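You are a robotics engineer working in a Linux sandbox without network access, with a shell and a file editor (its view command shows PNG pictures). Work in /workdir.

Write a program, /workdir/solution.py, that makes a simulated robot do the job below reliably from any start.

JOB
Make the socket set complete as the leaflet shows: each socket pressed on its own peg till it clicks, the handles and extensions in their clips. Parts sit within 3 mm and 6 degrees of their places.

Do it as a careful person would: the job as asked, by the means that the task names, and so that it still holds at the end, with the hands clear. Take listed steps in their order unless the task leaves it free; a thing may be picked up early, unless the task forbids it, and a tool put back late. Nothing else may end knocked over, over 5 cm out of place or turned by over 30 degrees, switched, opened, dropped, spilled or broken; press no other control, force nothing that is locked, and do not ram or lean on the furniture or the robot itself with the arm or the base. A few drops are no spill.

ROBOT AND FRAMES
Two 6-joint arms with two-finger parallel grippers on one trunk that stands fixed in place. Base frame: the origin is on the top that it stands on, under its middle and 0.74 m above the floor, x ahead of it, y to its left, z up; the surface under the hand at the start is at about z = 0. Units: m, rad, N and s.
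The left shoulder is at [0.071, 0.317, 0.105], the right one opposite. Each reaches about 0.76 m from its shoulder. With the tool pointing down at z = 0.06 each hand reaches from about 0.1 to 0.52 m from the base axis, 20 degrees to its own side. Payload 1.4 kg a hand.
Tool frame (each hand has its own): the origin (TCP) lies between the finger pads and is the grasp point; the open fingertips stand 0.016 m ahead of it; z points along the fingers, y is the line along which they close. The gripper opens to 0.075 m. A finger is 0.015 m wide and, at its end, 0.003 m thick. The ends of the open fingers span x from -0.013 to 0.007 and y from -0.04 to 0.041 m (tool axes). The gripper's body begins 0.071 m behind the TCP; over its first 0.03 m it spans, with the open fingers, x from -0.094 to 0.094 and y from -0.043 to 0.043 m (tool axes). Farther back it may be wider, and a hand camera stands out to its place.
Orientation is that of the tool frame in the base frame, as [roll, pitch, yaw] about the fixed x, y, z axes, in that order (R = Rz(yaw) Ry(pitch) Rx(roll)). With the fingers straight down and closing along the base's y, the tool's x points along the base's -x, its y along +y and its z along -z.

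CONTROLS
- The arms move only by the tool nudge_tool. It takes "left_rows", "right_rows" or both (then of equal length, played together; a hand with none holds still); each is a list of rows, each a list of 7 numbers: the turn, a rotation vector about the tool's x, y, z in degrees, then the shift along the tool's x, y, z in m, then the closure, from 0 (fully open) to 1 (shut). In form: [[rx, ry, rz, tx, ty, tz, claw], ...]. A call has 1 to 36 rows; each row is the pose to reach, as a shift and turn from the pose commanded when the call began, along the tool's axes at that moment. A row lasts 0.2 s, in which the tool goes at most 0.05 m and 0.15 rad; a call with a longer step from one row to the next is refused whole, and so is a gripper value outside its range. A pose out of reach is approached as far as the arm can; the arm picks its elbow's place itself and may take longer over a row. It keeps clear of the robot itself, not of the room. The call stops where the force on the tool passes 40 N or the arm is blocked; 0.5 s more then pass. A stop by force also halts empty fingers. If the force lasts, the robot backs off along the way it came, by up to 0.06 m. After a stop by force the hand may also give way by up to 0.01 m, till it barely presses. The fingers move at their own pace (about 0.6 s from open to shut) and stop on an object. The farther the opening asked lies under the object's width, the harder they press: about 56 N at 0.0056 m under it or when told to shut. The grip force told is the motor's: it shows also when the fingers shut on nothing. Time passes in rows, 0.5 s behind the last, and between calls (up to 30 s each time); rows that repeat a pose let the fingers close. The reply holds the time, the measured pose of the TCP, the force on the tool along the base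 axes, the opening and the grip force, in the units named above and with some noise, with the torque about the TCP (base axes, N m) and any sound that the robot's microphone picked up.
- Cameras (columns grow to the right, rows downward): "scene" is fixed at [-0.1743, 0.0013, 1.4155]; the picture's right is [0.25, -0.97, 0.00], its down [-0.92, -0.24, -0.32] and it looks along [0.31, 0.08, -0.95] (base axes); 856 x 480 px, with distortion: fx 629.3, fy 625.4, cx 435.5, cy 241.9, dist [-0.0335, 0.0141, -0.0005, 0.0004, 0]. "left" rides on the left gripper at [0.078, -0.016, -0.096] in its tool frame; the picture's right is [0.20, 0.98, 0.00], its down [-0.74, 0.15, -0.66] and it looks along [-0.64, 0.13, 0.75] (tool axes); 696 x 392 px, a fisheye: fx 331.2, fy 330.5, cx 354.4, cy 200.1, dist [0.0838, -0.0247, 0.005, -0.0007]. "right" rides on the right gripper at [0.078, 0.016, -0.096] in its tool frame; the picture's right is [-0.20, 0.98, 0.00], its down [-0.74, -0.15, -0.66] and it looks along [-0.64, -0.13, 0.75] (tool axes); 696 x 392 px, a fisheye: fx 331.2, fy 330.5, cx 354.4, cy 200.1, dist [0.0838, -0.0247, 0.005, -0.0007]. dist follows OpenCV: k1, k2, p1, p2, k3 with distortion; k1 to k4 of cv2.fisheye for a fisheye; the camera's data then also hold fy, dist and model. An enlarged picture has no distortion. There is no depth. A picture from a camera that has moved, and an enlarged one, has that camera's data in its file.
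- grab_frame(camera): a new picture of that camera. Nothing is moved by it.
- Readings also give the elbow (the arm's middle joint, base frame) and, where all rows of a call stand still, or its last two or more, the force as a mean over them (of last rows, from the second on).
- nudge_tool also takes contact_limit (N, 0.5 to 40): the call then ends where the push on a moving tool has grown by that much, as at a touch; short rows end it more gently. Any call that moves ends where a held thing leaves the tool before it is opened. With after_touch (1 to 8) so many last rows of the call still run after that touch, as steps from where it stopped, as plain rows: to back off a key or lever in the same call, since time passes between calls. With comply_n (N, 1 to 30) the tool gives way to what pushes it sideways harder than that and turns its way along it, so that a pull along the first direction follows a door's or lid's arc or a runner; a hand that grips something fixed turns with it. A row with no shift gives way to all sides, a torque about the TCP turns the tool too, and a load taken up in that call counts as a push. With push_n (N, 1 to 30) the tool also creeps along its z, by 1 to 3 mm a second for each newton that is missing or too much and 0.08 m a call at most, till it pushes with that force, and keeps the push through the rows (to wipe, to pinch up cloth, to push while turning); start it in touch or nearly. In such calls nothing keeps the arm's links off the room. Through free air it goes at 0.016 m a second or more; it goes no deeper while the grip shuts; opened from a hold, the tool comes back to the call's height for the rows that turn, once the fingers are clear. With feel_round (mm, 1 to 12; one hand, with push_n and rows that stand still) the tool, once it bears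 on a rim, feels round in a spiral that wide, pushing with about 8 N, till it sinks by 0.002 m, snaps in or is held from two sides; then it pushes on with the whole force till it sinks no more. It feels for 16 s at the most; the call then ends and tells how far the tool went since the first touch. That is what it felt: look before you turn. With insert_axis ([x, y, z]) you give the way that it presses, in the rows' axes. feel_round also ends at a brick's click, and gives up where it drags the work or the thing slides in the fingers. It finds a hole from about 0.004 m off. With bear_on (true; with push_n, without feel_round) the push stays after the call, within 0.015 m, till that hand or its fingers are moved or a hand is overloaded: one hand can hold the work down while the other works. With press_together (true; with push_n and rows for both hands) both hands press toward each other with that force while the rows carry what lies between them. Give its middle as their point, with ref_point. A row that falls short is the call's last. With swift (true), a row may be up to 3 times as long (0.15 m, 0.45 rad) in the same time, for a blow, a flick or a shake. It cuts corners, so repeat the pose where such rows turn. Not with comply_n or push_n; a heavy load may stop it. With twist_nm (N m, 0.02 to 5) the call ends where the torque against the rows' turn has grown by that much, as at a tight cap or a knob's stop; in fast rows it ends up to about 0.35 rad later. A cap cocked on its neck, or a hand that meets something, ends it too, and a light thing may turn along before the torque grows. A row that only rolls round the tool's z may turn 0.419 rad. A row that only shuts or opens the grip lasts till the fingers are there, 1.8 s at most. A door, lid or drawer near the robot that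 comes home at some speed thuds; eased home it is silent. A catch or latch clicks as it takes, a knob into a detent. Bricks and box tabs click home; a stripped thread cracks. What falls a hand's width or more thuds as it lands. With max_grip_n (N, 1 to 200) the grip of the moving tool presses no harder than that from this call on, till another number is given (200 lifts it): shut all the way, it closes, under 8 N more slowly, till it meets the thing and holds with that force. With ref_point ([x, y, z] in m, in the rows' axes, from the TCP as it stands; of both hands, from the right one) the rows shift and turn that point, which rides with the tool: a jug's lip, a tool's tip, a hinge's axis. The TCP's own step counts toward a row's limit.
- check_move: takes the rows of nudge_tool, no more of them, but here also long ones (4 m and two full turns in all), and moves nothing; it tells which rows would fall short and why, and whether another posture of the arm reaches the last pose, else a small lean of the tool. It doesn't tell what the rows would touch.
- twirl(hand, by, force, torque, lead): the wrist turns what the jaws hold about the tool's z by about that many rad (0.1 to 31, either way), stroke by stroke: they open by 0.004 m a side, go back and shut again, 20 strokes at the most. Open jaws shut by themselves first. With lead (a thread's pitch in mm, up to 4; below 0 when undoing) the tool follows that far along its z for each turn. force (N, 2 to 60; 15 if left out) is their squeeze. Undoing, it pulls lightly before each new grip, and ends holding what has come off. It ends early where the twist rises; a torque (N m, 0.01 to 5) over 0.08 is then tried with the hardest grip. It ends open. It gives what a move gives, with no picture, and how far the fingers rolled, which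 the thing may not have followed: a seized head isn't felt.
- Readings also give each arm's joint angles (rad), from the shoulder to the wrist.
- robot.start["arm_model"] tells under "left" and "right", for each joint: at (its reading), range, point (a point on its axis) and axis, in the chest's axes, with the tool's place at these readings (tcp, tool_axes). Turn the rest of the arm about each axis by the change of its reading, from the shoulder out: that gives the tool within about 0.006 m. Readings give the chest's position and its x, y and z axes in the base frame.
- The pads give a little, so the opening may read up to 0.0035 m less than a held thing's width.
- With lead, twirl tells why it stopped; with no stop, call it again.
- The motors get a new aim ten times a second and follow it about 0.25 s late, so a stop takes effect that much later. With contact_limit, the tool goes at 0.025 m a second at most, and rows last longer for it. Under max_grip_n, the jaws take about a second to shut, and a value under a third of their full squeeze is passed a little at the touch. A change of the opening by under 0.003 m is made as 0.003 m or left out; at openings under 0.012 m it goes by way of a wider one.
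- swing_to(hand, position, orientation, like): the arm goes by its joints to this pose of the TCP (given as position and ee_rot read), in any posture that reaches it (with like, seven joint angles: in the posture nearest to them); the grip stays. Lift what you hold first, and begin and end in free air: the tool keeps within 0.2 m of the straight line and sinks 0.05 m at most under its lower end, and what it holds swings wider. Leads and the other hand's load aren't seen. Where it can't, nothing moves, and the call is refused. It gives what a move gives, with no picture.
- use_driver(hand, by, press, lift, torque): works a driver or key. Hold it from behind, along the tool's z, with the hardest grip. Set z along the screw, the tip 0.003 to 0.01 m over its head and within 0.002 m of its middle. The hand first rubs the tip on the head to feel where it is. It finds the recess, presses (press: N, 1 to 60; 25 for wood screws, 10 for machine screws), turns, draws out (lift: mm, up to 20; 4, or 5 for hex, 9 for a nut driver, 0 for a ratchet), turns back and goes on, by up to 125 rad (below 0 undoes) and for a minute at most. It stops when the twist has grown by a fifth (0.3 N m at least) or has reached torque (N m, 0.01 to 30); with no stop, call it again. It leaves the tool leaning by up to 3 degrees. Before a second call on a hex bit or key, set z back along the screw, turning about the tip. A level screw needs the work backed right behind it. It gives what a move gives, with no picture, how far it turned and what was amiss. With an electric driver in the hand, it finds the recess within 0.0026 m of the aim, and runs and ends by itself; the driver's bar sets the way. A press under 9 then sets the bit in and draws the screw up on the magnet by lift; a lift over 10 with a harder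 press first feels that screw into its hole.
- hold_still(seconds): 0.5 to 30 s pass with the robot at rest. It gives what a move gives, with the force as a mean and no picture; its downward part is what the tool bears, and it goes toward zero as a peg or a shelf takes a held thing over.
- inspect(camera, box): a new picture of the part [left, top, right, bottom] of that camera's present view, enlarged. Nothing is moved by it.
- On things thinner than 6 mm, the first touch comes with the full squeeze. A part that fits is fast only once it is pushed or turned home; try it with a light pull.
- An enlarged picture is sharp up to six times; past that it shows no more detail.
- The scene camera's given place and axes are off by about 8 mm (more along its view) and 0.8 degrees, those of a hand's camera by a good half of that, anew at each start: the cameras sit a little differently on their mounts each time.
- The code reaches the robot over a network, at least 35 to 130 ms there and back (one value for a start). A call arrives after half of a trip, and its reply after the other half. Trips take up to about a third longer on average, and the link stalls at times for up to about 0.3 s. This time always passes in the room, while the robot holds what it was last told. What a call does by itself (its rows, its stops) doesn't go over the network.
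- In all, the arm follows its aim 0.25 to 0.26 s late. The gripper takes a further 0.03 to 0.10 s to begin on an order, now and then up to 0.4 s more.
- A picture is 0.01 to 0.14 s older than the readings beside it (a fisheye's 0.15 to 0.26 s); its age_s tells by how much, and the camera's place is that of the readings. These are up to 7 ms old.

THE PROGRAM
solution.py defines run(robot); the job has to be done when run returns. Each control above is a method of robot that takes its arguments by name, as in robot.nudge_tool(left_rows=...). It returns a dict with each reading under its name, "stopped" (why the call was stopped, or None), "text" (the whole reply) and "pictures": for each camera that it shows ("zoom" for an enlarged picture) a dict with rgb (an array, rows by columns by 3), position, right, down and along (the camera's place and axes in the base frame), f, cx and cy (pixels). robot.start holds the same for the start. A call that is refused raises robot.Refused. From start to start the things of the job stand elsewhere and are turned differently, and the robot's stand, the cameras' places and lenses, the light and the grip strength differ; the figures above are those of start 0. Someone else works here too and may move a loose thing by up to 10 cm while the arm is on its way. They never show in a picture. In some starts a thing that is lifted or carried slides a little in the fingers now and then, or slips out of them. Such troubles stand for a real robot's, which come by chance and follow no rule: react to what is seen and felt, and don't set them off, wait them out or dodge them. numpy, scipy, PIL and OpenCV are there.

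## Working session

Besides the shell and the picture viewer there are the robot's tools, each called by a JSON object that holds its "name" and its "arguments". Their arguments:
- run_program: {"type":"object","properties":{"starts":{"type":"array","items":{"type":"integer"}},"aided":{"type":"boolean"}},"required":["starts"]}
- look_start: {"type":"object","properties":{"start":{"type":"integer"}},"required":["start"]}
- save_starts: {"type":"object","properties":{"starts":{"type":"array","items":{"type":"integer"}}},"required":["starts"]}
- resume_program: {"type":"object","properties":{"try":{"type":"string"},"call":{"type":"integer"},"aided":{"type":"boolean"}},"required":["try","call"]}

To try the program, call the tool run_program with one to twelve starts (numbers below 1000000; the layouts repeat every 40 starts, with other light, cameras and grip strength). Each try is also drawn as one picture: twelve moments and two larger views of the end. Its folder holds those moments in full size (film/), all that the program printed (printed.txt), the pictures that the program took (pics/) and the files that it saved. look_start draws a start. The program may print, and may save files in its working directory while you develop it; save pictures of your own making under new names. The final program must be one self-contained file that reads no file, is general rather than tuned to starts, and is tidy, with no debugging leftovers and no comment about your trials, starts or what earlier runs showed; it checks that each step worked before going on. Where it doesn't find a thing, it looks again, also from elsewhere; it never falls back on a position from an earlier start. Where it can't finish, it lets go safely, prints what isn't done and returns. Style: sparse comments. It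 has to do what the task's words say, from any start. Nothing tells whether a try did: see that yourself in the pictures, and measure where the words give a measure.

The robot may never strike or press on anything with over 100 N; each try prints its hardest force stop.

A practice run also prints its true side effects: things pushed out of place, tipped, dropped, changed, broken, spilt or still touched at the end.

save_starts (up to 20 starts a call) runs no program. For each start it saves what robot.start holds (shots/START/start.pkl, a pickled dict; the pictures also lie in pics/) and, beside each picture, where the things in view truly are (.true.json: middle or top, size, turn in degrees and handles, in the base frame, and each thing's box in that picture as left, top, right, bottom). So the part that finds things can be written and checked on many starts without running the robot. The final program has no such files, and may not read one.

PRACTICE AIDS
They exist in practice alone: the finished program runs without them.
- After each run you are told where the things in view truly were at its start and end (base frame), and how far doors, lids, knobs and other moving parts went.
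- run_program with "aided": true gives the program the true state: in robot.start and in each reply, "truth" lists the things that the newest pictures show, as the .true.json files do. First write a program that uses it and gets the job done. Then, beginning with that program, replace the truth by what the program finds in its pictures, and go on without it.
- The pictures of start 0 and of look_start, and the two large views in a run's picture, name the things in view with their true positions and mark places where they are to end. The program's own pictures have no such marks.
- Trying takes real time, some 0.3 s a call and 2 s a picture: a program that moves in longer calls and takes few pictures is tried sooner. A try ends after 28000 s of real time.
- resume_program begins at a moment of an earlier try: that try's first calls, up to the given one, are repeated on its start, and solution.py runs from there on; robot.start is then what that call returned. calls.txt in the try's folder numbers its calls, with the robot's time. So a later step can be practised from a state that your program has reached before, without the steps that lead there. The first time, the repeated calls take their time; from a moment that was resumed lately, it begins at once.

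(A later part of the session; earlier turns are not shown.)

```bash
cd /workdir; cat src/f_world.py src/f_zstray.py
```

```text
# ---------------------------------------------------------------- clearance and routes

def hand_spheres(opening):
    """The gripper as rows of x, y, z and radius in the tool's frame."""
    rows = []
    for z in (16, 10, 4, -2, -10, -20, -30, -42, -54):
        back = np.interp(z, [-54, -49, -39, -20, 1, 16], [-97, -80, -60, -40, -20, -6])
        thick = np.interp(z, [-54, -30, -10, 16], [22, 14, 7, 3])
        for x in np.linspace(back, 7, int((7 - back) / (7 if z > -15 else 16)) + 2):
            rows += [(x, side * (opening / 2 / MM + y), z, 0) for side in (-1, 1) for y in (0, thick)]
    rows += [(x, y, -78, 16) for x in np.linspace(-86, 0, 6) for y in np.linspace(-34, 34, 5)]
    rows += [(x, y, -108, 21) for x in (30, 58, 86) for y in (-18, 18)]
    rows += [(-44, 0, z, 32) for z in (-110, -140, -170)]
    return np.array(rows) * MM


def outlines(view, solids):
    """The outlines of convex solids, given by their points, that lie before the camera."""
    return [cv2.convexHull((view.project(points) + 0.5).clip(-5e3, 5e3).astype(np.int32))
            for points in solids if ((points - view.eye) @ view.pose[:3, 2]).min() > 0]


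def silhouette(view, solids, grow):
    mask = np.zeros(view.size[::-1], np.uint8)
    for polygon in outlines(view, solids):
        cv2.fillConvexPoly(mask, polygon, 1)
    return cv2.dilate(mask, np.ones((2 * grow + 1,) * 2, np.uint8)) > 0


def hand_cover(view):
    """The pixels of a hand camera's view that its own fingers cover, and the picture's border."""
    points = hand_spheres(view.opening)[:, :3]
    solids = [points[(side * points[:, 1] > 0) & (points[:, 2] > low) & (points[:, 2] < high)]
              for side in (-1, 1) for low, high in ((-0.021, 0.02), (-0.06, -0.019))]
    solids.append(grid([-0.09, 0.007], np.linspace(-0.045, 0.045, 5), [-0.064, -0.075]))
    mask = silhouette(view, [apply(view.tool, solid) for solid in solids], 4)
    return np.pad(mask[3:-3, 3:-3], 3, constant_values=True)


def cylinder(radius, heights):
    return on_side(range(0, 360, 20), radius, heights)


def part_solids(part, pose):
    """The part as short cylinders, each with its colour."""
    return [(colour, apply(pose, cylinder(r, z))) for z0, z1, r, colour in part.sections
            for ends in [np.linspace(z0, z1, int((z1 - z0) / 0.04) + 2)] for z in zip(ends, ends[1:])]


def tiles(pose, low, high, heights):
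    """A flat box in pieces that are small enough to stay convex in a fisheye's picture."""
    counts = np.ceil((high - low) / 0.065)
    size = (high - low) / counts
    return [apply(pose, grid([x, x + size[0]], [y, y + size[1]], heights)) for x, y in low + grid(*map(np.arange, counts)) * size]


def part_surface(part):
    return np.array([(r * np.cos(a), r * np.sin(a), z) for z0, z1, r, _ in part.sections
                     for z, a in grid(np.linspace(z0, z1, int((z1 - z0) / 0.015) + 2), np.arange(8) * np.pi / 4)])


# Spheres of the links as joint frame, x, y, z and radius.
LINK_SPHERES = ([(1, 0, 0, z, 40) for z in range(120, 240, 36)] + [(2, 0, 0, 0, 50), (2, -48, 0, 0, 46)]
                + [(2, -60, 0, z, 36) for z in range(40, 220, 42)]
                + [(3, 0, 0, 0, 44), (3, 0, 0, 74, 38), (3, -38, 0, 74, 40), (3, -72, 0, 74, 40)])
LINK_RADII = np.array([row[4] for row in LINK_SPHERES]) * MM


def link_centres(arm, q):
    frames = [arm.base @ frame for frame in joint_frames(q + arm.errors[6:12])[:4]]
    return np.stack([at(frames[j], np.array(p) * MM) for j, *p, _ in LINK_SPHERES], -2)


def gaps(points, centres, radii):
    """Distance from each point to the nearest of the spheres."""
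    squares = (points ** 2).sum(-1)[..., None] + (centres ** 2).sum(-1)[:, None] - 2 * points @ centres.swapaxes(1, 2)
    return (np.sqrt(np.maximum(squares, 0)) - radii).min(-1)


@dataclass
class Obstacle:
    """A box, or a cylinder about z, given by its middle's pose and half sizes, and the room to leave around it."""
    pose: np.ndarray
    half: np.ndarray
    room: float

    def distance(self, points):
        local = abs((points - self.pose[:3, 3]) @ self.pose[:3, :3])
        if len(self.half) == 2:
            local = np.stack([np.hypot(local[..., 0], local[..., 1]), local[..., 2]], -1)
        beyond = local - self.half
        return norm(np.maximum(beyond, 0), axis=-1) + np.minimum(beyond.max(-1), 0) - self.room


def part_obstacles(part, pose, room):
    return [Obstacle(pose @ shift(Z * (z0 + z1) / 2), np.array([r, (z1 - z0) / 2]), room)
            for z0, z1, r, _ in part.sections]


def rounded_box(x, z, *sizes):
    return Obstacle(shift([x * MM, 0, z * MM]), np.multiply(sizes[:3], MM), sizes[3] * MM)


def guard_slack(q, opening, side, load):
    """Room from the hand and its load to the arm's own foot and upper arm, as the robot's guard reckons it."""
    y = opening / 2 / MM
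    half = np.array([(-1, y - 2, -3, 15), (-35, y - 3, -59, 32), (0, y + 16, -55, 14), (-55, 31, -77, 17), (-5, 38, -75, 9), (-47, 6, -177, 32)])
    spheres = np.vstack([np.vstack([half, half * [1, -1, 1, 1], (84, -19 * side, -112, 18), (73, 0, -111, 3)]) * MM, load])
    frames = joint_frames(q)
    points = apply(frames[-1], spheres[:, :3])
    turned = apply(inv(frames[1]), points)
    distances = [rounded_box(-3, -77, 20, 83, 24, 21).distance(points), rounded_box(-9, 22, 8, 0, 23, 46).distance(turned),
                 rounded_box(-15, 115, 30, 9, 144, 18).distance(turned)]
    return (distances - spheres[:, 3]).min((0, 2)) - 5 * MM


TABLE_HALF_WIDTH = 0.615
TABLE = np.array([[-0.04, -0.6], [0.66, 0.6]])
PARKED_HAND = np.array([(x, 0, z) for x in (-0.06, 0, 0.06) for z in (-0.02, -0.09)])


class World:
    """What is known to stand where."""

    def __init__(self, arms):
        self.arms = arms
        self.parts = make_parts()
        self.holder = None
        self.table_middle = None
        self.leaflet = None

    def home(self, part):
        return self.holder @ part.home

    @property
    def pole(self):
        return np.mean([(a.base @ inv(a.read_base))[:3, 3] for a in self.arms], 0) * [1, 1, 0]

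    def fixtures(self):
        """Tall things, which the whole arm has to avoid."""
        foot, width = self.holder @ shift(Y * (HOLDER_HALF[1] - 0.01)), 0.7
        if self.leaflet is not None:
            foot, width = self.leaflet, LEAFLET_SIZE[0]
        sheet = foot @ about(X, LEAFLET_LEAN) @ shift([0, LEAFLET_SIZE[1] / 2, -0.08])
        wall = shift([0, self.table_middle[1] - TABLE_HALF_WIDTH - 1, 0])
        return [Obstacle(sheet, np.r_[width / 2, LEAFLET_SIZE[1] / 2, 0.08], 0.01),
                Obstacle(shift(self.pole), np.array([0.05, 0.06]), 0.0),
                Obstacle(shift(self.pole) @ about(Y, -0.18), np.array([0.038, 1.0]), 0.0), Obstacle(wall, np.array([3.0, 1.0, 3.0]), 0.0)]

    def obstacles(self, without=(), wary=False):
        """Low things, which only the hand can meet. If wary, a part that is missing may stand anywhere."""
        floor = TALLEST * (wary and any(part.pose is None for part in self.parts))
        found = [Obstacle(shift(Z * (floor - 1)), np.ones(3), -4 * MM),
                 Obstacle(self.holder @ shift(Z * PLATE / 2), np.r_[HOLDER_HALF, PLATE / 2], -2 * MM)]
        for a in self.arms:
            foot = shift(a.base[:3, 3] * [1, 1, 0])
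            found += [Obstacle(foot, np.array([0.042, 0.1]), 0.0), Obstacle(foot, np.array([0.037, 0.102, 0.003]), -4 * MM)]
        for part in self.parts:
            if part.pose is not None and part not in without:
                found += part_obstacles(part, part.pose, 0.0 if part.seated else 2 * MM)
            found += [Obstacle(self.holder @ shift(middle), half, 0.0) for middle, half in part.mounts]
        return found

    def slack(self, arm, q, opening, without=(), wary=False):
        """Least distance from the arm at each of the joint poses q to anything else, up to 0.05 m."""
        load = np.pad(apply(arm.hold, part_surface(arm.held)), ((0, 0), (0, 1))) if arm.held else np.zeros((0, 4))
        spheres = np.vstack([hand_spheres(opening), load])
        tools = arm.pose_for(q)
        points, radii = apply(tools, spheres[:, :3]), spheres[:, 3]
        least = np.full(len(q), 0.05)
        fixtures = self.fixtures()
        obstacles = fixtures + self.obstacles([*without, arm.held], wary)
        for group in (spheres[:, 2] < -0.025, spheres[:, 2] >= -0.025):
            some, sizes = points[:, group], radii[group]
            middles = some.mean(1)
            extent = (norm(some[0] - middles[0], axis=1) + sizes).max()
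            for obstacle in obstacles:
                near = obstacle.distance(middles) - extent < least
                if near.any():
                    least[near] = np.minimum(least[near], (obstacle.distance(some[near]) - sizes).min(1))
        links = link_centres(arm, q)
        for fixture in fixtures:
            least = np.minimum(least, (fixture.distance(links) - LINK_RADII).min(1))
        outer = (radii > 0) | (np.arange(len(radii)) % 7 == 0)
        mine, sizes = points[:, outer], radii[outer]
        least = np.minimum(least, guard_slack(q, opening, arm.side, load))
        other = next(a for a in self.arms if a is not arm)
        theirs = np.vstack([link_centres(other, other.parking), apply(other.pose_for(other.parking), PARKED_HAND)])
        mine, sizes = np.concatenate([mine, links], 1), np.r_[sizes, LINK_RADII]
        least = np.minimum(least, (gaps(mine, theirs[None], 0.065) - sizes).min(1))
        for refused in arm.refused:
            least[abs(q - refused).max(1) < 0.06] = -0.01
        return least

    def neighbours(self, part, reach):
        """The loose parts within reach of this one, nearest first."""
        surface = apply(part.pose, part_surface(part))
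        gap = {other: min(thing.distance(surface).min() for thing in part_obstacles(other, other.pose, 0))
               for other in self.parts if other is not part and other.pose is not None and not other.seated}
        return sorted((other for other in gap if gap[other] < reach), key=gap.get)

    def free_spots(self, without=()):
        """Points of the table on which nothing is known to stand."""
        spots = grid(np.arange(-0.03, 0.66, 0.004), self.table_middle[1] + np.arange(-0.6, 0.6, 0.004), [0])
        free = (abs(apply(inv(self.holder), spots)[:, :2]) > HOLDER_HALF).any(1)
        free &= (abs(apply(inv(self.leaflet), spots)[:, :2] - [0, 0.09]) > [LEAFLET_SIZE[0] / 2, 0.09]).any(1)
        for part in self.parts:
            if part.pose is not None and not part.seated and part not in without:
                for thing in part_obstacles(part, part.pose, 6 * MM):
                    free &= thing.distance(spots + Z * thing.pose[2, 3]) > 0
        return spots[free]

    def hidden(self, eyes, points):
        """Whether the leaflet lies between each eye and each point."""
        if self.leaflet is None:
            return np.zeros((len(eyes), len(points)), bool)
        to_sheet = inv(self.leaflet @ about(X, LEAFLET_LEAN))
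        a, b = apply(to_sheet, eyes)[:, None], apply(to_sheet, points)[None]
        crossing = a + (b - a) * (a[..., 2:] / (a[..., 2:] - b[..., 2:] + 1e-9))
        return (a[..., 2] * b[..., 2] < 0) & (abs(crossing[..., 0]) < LEAFLET_SIZE[0] / 2)

    def route(self, arm, goal, opening, rng, margin=0.018):
        """Joint waypoints to the goal that keep clear of everything."""
        start = arm.joints

        def slack(q):
            return self.slack(arm, q, max(opening, arm.width if arm.held else arm.opening), wary=True)

        ends = slack(np.array([start, goal]))

        def clear(a, b):
            q = np.linspace(a, b, int(abs(b - a).max() / 0.06) + 2)
            tools = arm.pose_for(q)[:, :3, 3]
            need = margin
            for end, room in zip((start, goal), ends):
                need = np.minimum(need, room - 0.002 + 0.2 * norm(tools - arm.pose_for(end)[:3, 3], axis=1))
            return bool((slack(q) > need).all())

        if clear(start, goal):
            return [goal]
        for rise in (0.02, 0.04, 0.065, 0.1):
            a, b = (q - np.eye(6)[1] * rise / norm(forward(q)[:2, 3]) for q in (start, goal))
            if min(joint_room(a), joint_room(b)) > 0.03 and clear(a, b) and clear(start, a) and clear(b, goal):
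                return [a, b, goal]
        vias = start + np.clip(rng.uniform(-0.3, 1.3, (500, 1)), 0, 1) * (goal - start)
        vias[:, 1:5] += rng.random((500, 1)) * (arm.parking - vias)[:, 1:5]
        vias += rng.normal(0, 1, (500, 6)) * rng.uniform(0.02, 0.4, (500, 1))
        vias = vias[(joint_room(vias) > 0.05) & (abs(vias[:, 1:4].sum(1) - np.pi) < 0.9)]
        vias = vias[slack(vias) > margin]
        vias = vias[np.argsort(norm(vias - start, axis=1) + norm(vias - goal, axis=1))]
        outward, inward = [], []
        for via in vias:
            first, last = clear(start, via), clear(via, goal)
            if first and last:
                return [via, goal]
            outward += [via] * first
            inward += [via] * last
            pairs = [(via, q) for q in inward[-6:]] * first + [(q, via) for q in outward[-6:]] * last
            for pair in pairs:
                if clear(*pair):
                    return [*pair, goal]
        if margin > 0.008:
            return self.route(arm, goal, opening, rng, 0.6 * margin)
        raise Trouble(f'no clear route for the {arm.hand} arm')


# ---------------------------------------------------------------- a dropped part, in any pose

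SHEEN = 35


def scenery(world, without):
    """The known things as (colour, points of a convex piece): first what lies flat, then what stands up."""
    holder = world.holder
    flat = [('table', piece) for piece in tiles(shift(Y * holder[1, 3]), *TABLE, [0])]
    flat += [('rim', piece) for piece in tiles(holder, -HOLDER_HALF, HOLDER_HALF, [0, RIM_TOP])]
    flat += [('plate', piece) for piece in tiles(holder, RIM_WIDTH - HOLDER_HALF, HOLDER_HALF - RIM_WIDTH, [RIM_TOP])]
    flat += [(None, piece) for piece in tiles(world.leaflet @ about(X, LEAFLET_LEAN), LEAFLET_SIZE * [-0.5, 0], LEAFLET_SIZE * [0.5, 0.5], [0])]
    flat += [(colour, apply(holder, grid([u0 * MM, u1 * MM], np.array([v - width / 2, v + width / 2]) * MM, [PLATE])))
             for u0, u1, v, width, colour in PRINTED_BARS]
    flat += [('steel', apply(holder @ shift(np.r_[PRINTED_DISC[:2], 0] * MM), cylinder(PRINTED_DISC[2] * MM, [PLATE])))]
    flat += [(None, apply(shift(arm.base[:3, 3] * [1, 1, 0]), grid([-0.04, 0.04], [-0.105, 0.105], [0]))) for arm in world.arms]
    standing = [(None, place * [1, 1, 0] + cylinder(0.05, [0, 0.1])) for place in [world.pole] + [arm.base[:3, 3] for arm in world.arms]]
    for part in world.parts:
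        home = world.home(part)
        if isinstance(part, Socket):
            ring = max(part.top_radius, 11 * MM) + 0.7 * MM
            flat += [('steel', apply(home, grid([-9 * MM, 9 * MM], -ring - np.array([4, 13]) * MM, [0]))),
                     (part.colour, apply(home, cylinder(ring + 1.5 * MM, [0]))), ('plate', apply(home, cylinder(ring - 1.5 * MM, [0])))]
            standing += [(part.colour, apply(home, cylinder(PEG_RADIUS, [0, PEG_TOP - PLATE])))] * (not part.seated)
        else:
            standing += [('steel', apply(holder, middle + half * grid(*[[-1, 1]] * 3))) for middle, half in part.mounts]
        if part is not without and part.pose is not None:
            standing += part_solids(part, part.pose)
    return flat, standing


def account_for(view, flat, standing):
    """Notes for each pixel how far off the nearest known thing is, and how well the known things explain its colour."""
    names = [None, *SHADES]
    labels = np.zeros(view.codes.shape, np.uint8)
    view.depth = np.full(view.codes.shape, 9, np.float32)
    distances = [norm(points.mean(0) - view.eye) for _, points in standing]
    for distance, (colour, points) in [(9, piece) for piece in flat] + sorted(zip(distances, standing), key=lambda item: -item[0]):
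        for polygon in outlines(view, [points]):
            cv2.fillConvexPoly(labels, polygon, names.index('metal' if colour == 'steel' else colour))
            cv2.fillConvexPoly(view.depth, polygon, distance)
    view.explained = np.zeros(view.codes.shape, np.float32)
    for label in np.unique(labels):
        near = cv2.dilate(np.uint8(labels == label), np.ones((5, 5), np.uint8))
        view.explained = np.fmax(view.explained, near * (likeness(names[label], SHEEN)[view.codes] if label else 1))


def skin(part):
    """Samples of the side that faces x and of both ends, as points, normals, areas and colours."""
    samples = []
    for z0, z1, r, colour in part.sections:
        count = int((z1 - z0) / (part.length / 14 + 3 * MM)) + 1
        for point in on_side([-70, -36, 0, 36, 70], r, z0 + (np.arange(count) + 0.5) * (z1 - z0) / count):
            samples.append((point, point * [1, 1, 0] / r, 0.63 * r * (z1 - z0) / count, 'metal' if (z0, colour) == (0, 'black') else colour or 'steel'))
    for way, z, (_, _, r, colour) in ((-1, 0, part.sections[0]), (1, part.length, part.sections[-1])):
        samples += [(point, way * Z, 0.5 * r * r, colour or 'steel') for point in on_side(range(0, 360, 60), 0.75 * r, [z])]
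    return [np.array(column) for column in zip(*samples)]


def evidence(part, poses, views):
    """How much that is otherwise unexplained the part accounts for at each pose, and how much of it is seen there."""
    points, normals, areas, colours = skin(part)
    total, seen = np.zeros((2, len(poses)))
    middles = at(poses, Z * part.length / 2)
    for view in views:
        near = nearness(view, middles) * view.inside(view.project(middles), -60)
        k = np.flatnonzero(near)
        eyes = ((view.eye - middles[k])[:, None] @ poses[k, :3, :3])[:, 0]
        frames = poses[k] @ about(Z, np.arctan2(eyes[:, 1], eyes[:, 0]))
        places, outward = apply(frames, points), normals @ frames[:, :3, :3].swapaxes(1, 2)
        distance = norm(view.eye - places, axis=-1)
        sight = (view.eye - places) / distance[..., None]
        facing = (sight * outward).sum(-1)
        x, y = np.moveaxis(np.clip(view.project(places) + 0.5, 0, view.size - 1).astype(int), -1, 0)
        codes, like = view.codes[y, x], np.zeros(x.shape)
        for colour in set(colours):
            like[:, colours == colour] = likeness('metal' if colour == 'steel' else colour, SHEEN)[codes[:, colours == colour]]
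        # Steel mirrors its surroundings, except where it mirrors the sky.
        sure = np.where(colours == 'steel', np.clip(2 * (2 * facing * outward[..., 2] - sight[..., 2]) + 0.5, 0, 1), 1)
        weight = near[k, None] * np.maximum(facing, 0) * areas * (codes >= 0) * (distance < view.depth[y, x])
        total[k] += np.nansum(weight * (like * (1 - view.explained[y, x]) - sure * (0.5 * (1 - like) + 0.1 * (colours == 'steel'))), 1)
        seen[k] += weight.sum(1)
    return total, seen


def grounded(world, part, poses):
    """The poses, moved to rest on the table, or to lie at most a little above the holder's plate."""
    heights, radii = np.array([(z, r) for z0, z1, r, _ in part.sections for z in (z0, z1)]).T
    rings = apply(poses, np.outer(heights, Z))
    outside = (abs(apply(inv(world.holder), rings)[..., :2]) - HOLDER_HALF).max(-1)
    gap = (rings[..., 2] - radii * norm(poses[:, None, :2, 2], axis=-1) - PLATE * (outside < 0)).min(1)
    return raised(poses, np.clip(gap, 0, 0.05 * (outside.min(1) < 0)) - gap)


def refine(world, part, poses, views, rng, spreads, free=np.ones(6)):
    """Breeds the best pose from the given ones, as (score, pose)."""
    centre = shift(Z * part.length / 2)
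    for spread in spreads:
        best = poses[np.argsort(-evidence(part, poses, views)[0])[:int(8 + 15000 * spread)]]
        middles = np.repeat(best, 12, 0) @ centre
        moves = rng.normal(0, spread, (len(middles), 6)) * free * np.repeat([1, 2 / part.length], 3)
        middles[:, :3, :3] = turn(moves[:, 3:])[:, :3, :3] @ middles[:, :3, :3]
        if free.all():
            middles[::6] = middles[::6] @ about(X, np.pi)
        poses = np.vstack([best, grounded(world, part, shift(moves[:, :3]) @ middles @ inv(centre))])
    total, seen = evidence(part, poses, views)
    best = total.argmax()
    return total[best] / (seen[best] + part.length * part.radius), poses[best]


def seek(world, part, views, spots, rng):
    """The likeliest pose of the part above the spots, as (score, pose)."""
    things = scenery(world, part)
    points = (spots[:, None] + np.outer([0.012, 0.024, 0.036, 0.048, 0.06], Z)).reshape(-1, 3)
    strange, count = np.zeros((2, len(points)))
    for view in views:
        account_for(view, *things)
        x, y = np.clip(view.project(points) + 0.5, 0, view.size - 1).astype(int).T
        like = np.max([likeness(colour, SHEEN)[view.codes] for colour in ('metal', part.key[3])], 0)
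        weight = nearness(view, points) * (view.codes[y, x] >= 0) * (norm(points - view.eye, axis=1) < view.depth[y, x])
        strange += weight * cv2.blur(np.nan_to_num(like) * (1 - view.explained), (7, 7))[y, x]
        count += weight
    seeds = points[rng.choice(np.argsort(-strange / (count + 1))[:300], 9000)]
    yaw, pitch, along = rng.uniform([-np.pi, -1, 0.15], [np.pi, 1, 0.85], (len(seeds), 3)).T
    pitch = np.pi / 2 + pitch * (np.pi / 2 if isinstance(part, Socket) else 0.4)
    poses = shift(seeds) @ about(Z, yaw) @ about(Y, pitch) @ shift(-np.outer(along, Z * part.length))
    return refine(world, part, grounded(world, part, poses), views, rng, np.geomspace(6 * MM, 0.6 * MM, 12))
```

```bash
cd /workdir; cat src/g_plan.py src/h_look.py
```

```text
# ---------------------------------------------------------------- grasps

TIP = 16 * MM
HOVER = 40 * MM
HOVER_EYE = np.array([0.078, 0, -0.136])


def raised(T, height):
    return shift(np.multiply.outer(height, Z)) @ T


def hovering(arm, T, height=HOVER):
    """The tool's pose so high above T. Fingers that point at the arm's own foot also draw back from it."""
    back = -T[..., :3, 2] * [1, 1, 0]
    inward = (back * unit((T - arm.base)[..., :3, 3] * [1, 1, 0])).sum(-1, keepdims=True)
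    return shift(np.asarray(height)[..., None] * (Z + back * np.clip((inward - 0.42) / 0.1, 0, 1))) @ T


@dataclass
class Grasp:
    hold: np.ndarray  # the part's pose in the tool's frame
    width: float
    cost: float


def tool_grasps(part):
    found = []
    for along, flip, tilt, roll in grid(part.grips, [0, np.pi], np.array([0, 15, 28]) * DEG, np.array([0, -12, 12]) * DEG):
        radius = part.radius_at(along)
        beyond = at(part.rest, Z * along)[2] - 6 * MM * tilt - abs(roll) * (radius + 6 * MM) - 0.5 * MM
        tool = (about(Z, roll) @ shift(Z * along) @ about(Y, -np.pi / 2) @ about(Z, flip)
                @ shift(Z * min(beyond, 11 * MM)) @ about(Y, -tilt) @ shift(-Z * TIP))
        sights = unit(apply(inv(tool), [Z * corners[0, 0] for _, corners in part.borders]) - HOVER_EYE)
        steepness = ((1 - (sights @ tool[2, :3]) ** 2) ** 2 * (sights[:, 0] < -0.2)).max()
        found.append(Grasp(inv(tool), 2 * radius, 12 * abs(roll) + 3 * abs(tilt - 10 * DEG) + 5 * (1 - steepness)))
    return found


def socket_grasps(part, leans):
    """Grasps at the given angles between the fingers and the way from the socket's top to its foot."""
    narrow = part.top_radius < part.sections[0][2] and not part.deep
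    found = []
    for lean in np.multiply(leans, DEG):
        level = abs(np.sin(lean)) > 0.9
        along = 12 * MM if abs(lean) > 2 else part.length - (13 if narrow else 17) * MM
        along = (10 * MM if narrow else max(part.balance, 30 * MM)) if level else along
        depth = 4 * MM if level else 0
        tool = shift(Z * along) @ about(Y, np.pi - lean) @ shift([-6 * MM * min(np.sin(lean), 0) * (not level), 0, depth - TIP])
        found.append(Grasp(inv(tool), 2 * part.radius_at(along), 0 if level else 4 * abs(np.arctan(np.tan(lean)) - 15 * DEG)))
    return found


def present_stance(part):
    """The part's present way of resting on the table, and the grasps for moving it so."""
    if isinstance(part, Tool):
        return part.rest, tool_grasps(part)
    if not part.toppled:
        return part.rest, socket_grasps(part, [-45, -36, -24, -12, 0, 10, 20, 30, 40])
    if part.pose[2, 2] < -0.7:
        return part.upside_down, socket_grasps(part, [-170, -160, 170])
    return part.on_its_side, socket_grasps(part, [-110, -90, -70, 70, 90, 110])


def next_stance(part):
    """The way of resting that rights a toppled socket by one step, and the grasps for turning it so."""
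    leans = np.array([-50, -44, -38, 38, 44, 50])
    if part.pose[2, 2] < -0.7:
        return part.on_its_side, socket_grasps(part, np.sign(leans) * 180 - leans)
    edge = shift(X * part.sections[0][2])
    return edge @ about(Y, 8 * DEG) @ inv(edge), socket_grasps(part, leans)


def approaches(world, arm, part, pose, grasps, spare):
    """For each grasp, the merit and the pose of the best tool pose for the part at this place."""
    spins = np.arange(36 if isinstance(part, Socket) else 1) * 10 * DEG
    tools = (pose @ about(Z, spins))[None] @ inv(np.array([grasp.hold for grasp in grasps]))[:, None]
    merits = np.full(tools.shape[:2], -np.inf)
    possible = (tools[..., 2, 2] < -0.5) & arm.reaches(raised(tools, -4 * MM)) & arm.reaches(hovering(arm, tools))
    widths = np.array([grasp.width for grasp in grasps])
    for width in set(widths[possible.any(1)]):
        chosen = possible & (widths == width)[:, None]
        q = arm.joints_for(hovering(arm, tools[chosen], [[0], [0.012], [0.025], [HOVER]]))
        slack = world.slack(arm, q.reshape(-1, 6), width + spare, without=[part]).reshape(4, -1).min(0)
        strain = (2 * abs(q[0, :, 4]) + 0.7 * q[0, :, 5] ** 2 + 10 * np.maximum(0.2 - joint_room(q).min(0), 0))
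        merits[chosen] = np.where(slack > 1.5 * MM, 6 + np.minimum(slack, 9 * MM) / MM - strain, -np.inf)
    best = merits.argmax(1)
    return merits[np.arange(len(best)), best], tools[np.arange(len(best)), best]


TAKING_SPARE = 13 * MM
LEAVING_SPARE = 7 * MM


def options(world, part, pose, grasps, spare=TAKING_SPARE):
    return {arm: approaches(world, arm, part, pose, grasps, spare) for arm in world.arms}


@dataclass
class Leg:
    """One carry of a part by one arm."""
    merit: float = -np.inf
    part: Part = None
    arm: Arm = None
    grasp: Grasp = None
    source: np.ndarray = None
    target: np.ndarray = None
    rest: np.ndarray = None  # the part's pose at the end, if that is not its home


def best_of(legs):
    return max([Leg(), *legs], key=lambda leg: leg.merit)


def best_leg(part, grasps, sources, targets, rest=None):
    legs = []
    for arm in sources:
        merits = np.minimum(sources[arm][0], targets[arm][0]) - [grasp.cost for grasp in grasps]
        k = merits.argmax()
        legs.append(Leg(merits[k], part, arm, grasps[k], sources[arm][1][k], targets[arm][1][k], rest))
    return best_of(legs)


def resting_places(world, part, stance, rng, count):
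    """Free poses on the table where the part can be set down for a new grip."""
    x, y, yaw = rng.uniform([0.13, -0.45, -np.pi], [0.45, 0.45, np.pi], (1500, 3)).T
    poses = shift(np.c_[x, y + world.table_middle[1], 0 * x]) @ about(Z, yaw) @ shift(
        -at(stance, Z * part.length / 2) * [1, 1, 0]) @ stance
    axis = apply(poses, np.outer(np.linspace(0, part.length, 6), Z))
    things = world.fixtures() + world.obstacles([part])[1:]
    room = np.min([thing.distance(axis).min(1) for thing in things], 0) - part.radius
    reach = np.array([norm(axis.mean(1) - arm.base[:3, 3], axis=1) for arm in world.arms])
    ends = [part.pose, world.home(part)][:1 + (not part.toppled)]
    needed = np.argmin([norm(at(T, Z * part.length / 2) - [arm.base[:3, 3] for arm in world.arms], axis=1) for T in ends], 1)
    awkward = abs(reach[needed] - 0.32).max(0) + np.maximum(0.06 - room, 0) * 2 + 0.04 * rng.random(len(x))
    return poses[room > 0.02][np.argsort(awkward[room > 0.02])[:count]]


def plan_shift(world, part, rng, worth, to_beat=-np.inf):
    """The best carry to a free place on the table; worth tells how good a place is to go on from."""
    stance, grasps = present_stance(part)
    sources = options(world, part, part.pose, grasps)
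    best = Leg()
    if best_leg(part, grasps, sources, sources).merit > to_beat:
        for tried, pose in enumerate(resting_places(world, part, stance, rng, 40)):
            leg = best_leg(part, grasps, sources, options(world, part, pose, grasps), pose)
            if leg.merit > best.merit:
                leg.merit = min(leg.merit, worth(pose))
                best = best_of([best, leg])
            if best.merit > 10 - 0.25 * tried:
                break
    return best if best.merit > to_beat else Leg()


def plan_leg(world, part, rng, whim):
    """The next carry: of the part to its goal, else to a better place to go on from, else of a neighbour out of its way."""
    if part.toppled:
        stance, grasps = next_stance(part)
        goals = [(pose, options(world, part, pose, grasps)) for pose in resting_places(world, part, stance, rng, 24)]
    else:
        grasps = present_stance(part)[1]
        goals = [(None, options(world, part, world.home(part), grasps, LEAVING_SPARE))]
    for grasp in grasps:
        grasp.cost += whim * rng.random()

    def onward(pose):
        sources = options(world, part, pose, grasps)
        return best_of(best_leg(part, grasps, sources, targets, rest) for rest, targets in goals)

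    best = onward(part.pose)
    if best.merit < 6:
        best = best_of([best, plan_shift(world, part, rng, lambda pose: onward(pose).merit, best.merit + 3)])
    for neighbour in world.neighbours(part, 0.07):
        if best.part is None:
            best = plan_shift(world, neighbour, rng, lambda pose: 100 * norm(pose[:3, 3] - part.middle))
    return best
# ---------------------------------------------------------------- looking around

class Lookout:
    """Chooses views, keeps the arms calibrated and finds things."""

    def __init__(self, robot):
        self.robot = robot
        self.arms = [Arm(robot, 'left'), Arm(robot, 'right')]
        self.world = World(self.arms)
        self.rng = np.random.default_rng(0)
        self.views = []

    def travel(self, arm, goal, opening=None):
        opening = arm.opening if opening is None else opening
        for other in self.arms:
            if other is not arm and abs(other.joints - other.parking).max() > 0.1:
                other.swing(self.world.route(other, other.parking, other.opening, self.rng))
                other.aim_known = False
        if not arm.aim_known:
            arm.resync()
        arm.swing(self.world.route(arm, goal, opening, self.rng), opening)

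    def get_clear(self, arm):
        """Lifts a hand that has been stopped, step by step along the freest of the ways that lead up."""
        for _ in range(6):
            pose = arm.pose
            if pose[2, 3] > 0.07 and self.world.slack(arm, arm.joints[None], arm.opening)[0] > 6 * MM:
                return
            ways = unit(np.vstack([Z, Z + self.rng.normal(0, 0.8, (80, 3))]))
            ways = ways[arm.reaches(shift(0.025 * ways) @ pose, 0.0)]
            if len(ways):
                room = sum(self.world.slack(arm, arm.joints_for(shift(step * ways) @ pose), arm.opening).clip(max=0.01)
                           for step in (0.008, 0.025))
                with suppress(Trouble):
                    arm.line(shift(0.025 * ways[np.argmax(room + 0.03 * ways[:, 2])]) @ pose, learn=False)

    def draw_in(self):
        for arm in self.arms:
            arm.resync(rise=0.01)
            goal = arm.parking
            arm.swing([np.r_[arm.joints[0], goal[1:5], arm.joints[5]], goal], opening=5 * MM)

    def view_choices(self, arm, points, count=2500):
        """Random joint poses, and how well each of them shows each point."""
        r, bearing, z, yaw, tilt = self.rng.uniform([0.11, -1.9, 0.115, -1.8, -0.15], [0.45, 1.9, 0.19, 1.8, 0.5], (count, 5)).T
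        places = arm.base[:3, 3] * [1, 1, 0] + np.c_[r * np.cos(bearing), r * np.sin(bearing), z]
        tools = downward(places, bearing + yaw, tilt) @ about(X, self.rng.normal(0, 0.1, count))
        tools = tools[arm.reaches(tools, 0.08) & (places[:, 0] > 0.09)]
        tools = tools[self.world.slack(arm, arm.joints_for(tools), 5 * MM, wary=True) > 0.02]
        local = apply(inv(tools @ arm.mount), points)
        rays = at(tools, arm.mount[:3, 3])[:, None] - points
        distance, slant = norm(rays, axis=-1), np.arccos(unit(rays)[..., 2])
        pixels = arm.lens.image_of(local)
        tip = arm.lens.image_of(at(inv(arm.mount), Z * 0.016))
        behind_fingers = pixels[..., 1] > tip[1] - 25 + 0.5 * np.maximum(abs(pixels[..., 0] - tip[0]) - 30, 0)
        visible = arm.lens.inside(pixels, 18) & ~behind_fingers & ~self.world.hidden(at(tools, arm.mount[:3, 3]), points)
        quality = visible * np.clip((0.42 - distance) / 0.17, 0, 1)
        return arm.joints_for(tools), quality * np.clip(np.minimum(slant - 0.2, 1.1 - slant) / 0.2, 0, 1)

    def tour(self, arm, stops):
        """Visits the joint poses, nearest first, and yields a picture from each."""
        stops = list(stops)
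        while stops:
            stop = stops.pop(np.argmin([norm((q - arm.joints) * [2, 1, 1, 1, 1, 1]) for q in stops]))
            try:
                self.travel(arm, stop, 5 * MM)
            except Trouble as trouble:
                note('TOUR', str(trouble))
                for stopped in self.arms:
                    self.get_clear(stopped)
                continue
            view = arm.look()
            self.views.append((arm, view))
            yield view

    def mark_others(self, part, views):
        """Strikes the holder, the leaflet and the other parts from the views' backdrops."""
        world = self.world
        solids = [solid for other in world.parts if other is not part and other.pose is not None for _, solid in part_solids(other, other.pose)]
        solids += tiles(world.holder, -HOLDER_HALF, HOLDER_HALF, [0, RIM_TOP])
        solids += tiles(world.leaflet @ about(X, LEAFLET_LEAN), LEAFLET_SIZE * [-0.5, 0], LEAFLET_SIZE * [0.5, 0.5], [0])
        for view in views:
            view.backdrop = np.where(silhouette(view, solids, 2), -1, view.codes)

    def fit_holder(self, arm, view, start, loose):
        poses = {part: view.tool @ arm.hold if part is arm.held else part.pose for part in self.world.parts}
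        solids = [solid for part, pose in poses.items() if pose is not None for _, solid in part_solids(part, pose)]
        spread, reaches = ((0.03, 0.1), (20, 12, 8, 5, 3, 2, 2)) if loose else ((0.003, 0.012), (8, 5, 3, 2))
        fit = fit_edges(view, lambda T: holder_edges(self.world.parts, at(inv(T), view.eye)), start, view.tool,
                        np.repeat(spread, 3), reaches, silhouette(view, solids, 3) | (view.codes < 0))
        note('   holder', loose, fit.inliers, fit.share, (inv(view.tool) @ fit.pose @ inv(start) @ view.tool)[:3, 3] / MM)
        return fit if fit.inliers > (300 if loose else 60) and fit.share > 0.45 else None

    def sight_holder(self, arm, view, search=False):
        """Corrects the view's pose by the holder's print, and the arm's calibration with it."""
        world = self.world
        start = search_holder(view, world.parts, world.holder, 0.07, 10 * DEG) if search else world.holder
        fit = self.fit_holder(arm, view, start, search)
        if fit is None:
            return False
        view.pose = world.holder @ inv(fit.pose) @ view.pose
        view.tool = view.pose @ inv(arm.mount)
        arm.calibrate(view.joints, view.pose, fit.information)
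        return True

    def find_holder(self):
        """Turns each hand towards the table's middle, and takes the holder's place from the better view of it."""
        world = self.world
        for swing in (0.7, 1.05, 0.3):
            found = []
            for arm in self.arms:
                arm.swing([arm.parking - np.eye(6)[0] * arm.side * swing])
                view = arm.look()
                arm.swing([arm.parking])
                guess = search_holder(view, world.parts, shift(X * 0.3) @ about(Z, -np.pi / 2), 0.36, 20 * DEG)
                fit = self.fit_holder(arm, view, guess, loose=True)
                if fit:
                    level = shift(view.eye) @ turn(np.cross(fit.pose[:3, 2], Z)) @ shift(-view.eye) @ fit.pose
                    found.append((fit.inliers, shift(level[:3, 3] * [1, 1, 0]) @ about(Z, np.arctan2(level[1, 0], level[0, 0]))))
                    note('FOUND', arm.hand, fit.inliers, level[:3, 3] / MM)
            if found:
                world.holder = max(found, key=lambda item: item[0])[1]
                world.table_middle = world.holder[:3, 3]
                return
        raise Trouble('the holder is not to be found')

    def calibrate(self, arm, count=10):
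        spots = apply(self.world.holder, grid(np.linspace(-0.16, 0.16, 7), np.linspace(-0.085, 0.085, 4), [0]))
        for batch in (1, 2, count - 3, 3, 3):
            if len(arm.sightings) > count - 3:
                return
            joints, quality = self.view_choices(arm, spots)
            shown = quality.mean(1)
            keep = shown > (0.55 if batch > 1 else 0.8) * shown.max()
            joints, shown = joints[keep], shown[keep]
            taken = [q for q, _, _ in arm.sightings]
            stops = []
            for _ in range(batch):
                novelty = np.min([norm((joints - q) * [1, 1.5, 1.5, 2, 2, 0.8], axis=1) for q in taken + stops] or [shown], 0)
                stops.append(joints[novelty.argmax()])
            for view in self.tour(arm, stops):
                if not self.sight_holder(arm, view, search=len(arm.sightings) < 4):
                    self.sight_holder(arm, view, search=True)
        if len(arm.sightings) < count / 2:
            raise Trouble(f'the {arm.hand} hand cannot make out the holder')

    def scan(self, spots, sides=2.0):
        """Takes views that together show each spot from more than one side."""
        cells = np.unique(np.round(spots / 0.03), axis=0) * 0.03 + Z * 0.02
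        need = np.full(len(cells), sides)
        views = []
        for arm in sorted(self.arms, key=lambda a: -abs(a.joints - a.parking).max()):
            own = cells[:, 1] * arm.side > -0.05
            if need[own].sum() < 3:
                continue
            joints, quality = self.view_choices(arm, cells)
            stops = []
            while len(joints):
                gain = np.minimum(quality, need)[:, own].sum(1)
                best = gain.argmax()
                if gain[best] < min(6, 0.12 * len(cells)):
                    break
                stops.append(joints[best])
                need = np.maximum(need - quality[best], 0)
                quality[norm(joints - joints[best], axis=1) < 0.5] = 0
            for view in self.tour(arm, stops):
                self.sight_holder(arm, view)
                views.append(view)
        return views

    def survey(self):
        world = self.world
        world.leaflet = search_leaflet([view for _, view in self.views], world.holder)
        spots = world.free_spots()
        self.scan(spots[(abs(spots[:, :2] - [0.295, world.table_middle[1]]) < [0.255, 0.54]).all(1)])
        for arm in self.arms:
            arm.gain = white_balance([view for a, view in self.views if a is arm], world.holder)
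        views = [arm.place_view(view) for arm, view in self.views]
        for part in sorted(world.parts, key=lambda p: (-p.length, -p.radius)):
            self.identify(part, views, world.free_spots())

    def identify(self, part, views, spots):
        self.mark_others(part, views)
        found = locate(part, views, spots, part.fallen, count=2) if len(spots) else []
        note('  identify', part.name, [f[0] * 10 for f in found])
        part.pose = found[0][1] if found and found[0][0] > 0.45 else None
        return part.pose is not None

    def find(self, part):
        """Looks for a part in widening circles."""
        views = []
        for radius in (0.13, 0.26, 2.0):
            spots = self.world.free_spots()
            if part.last_seen is not None:
                spots = spots[norm((spots - part.last_seen)[:, :2], axis=1) < radius + part.length / 3]
            views += self.scan(spots)
            if self.identify(part, views, spots):
                return True
        return False
```

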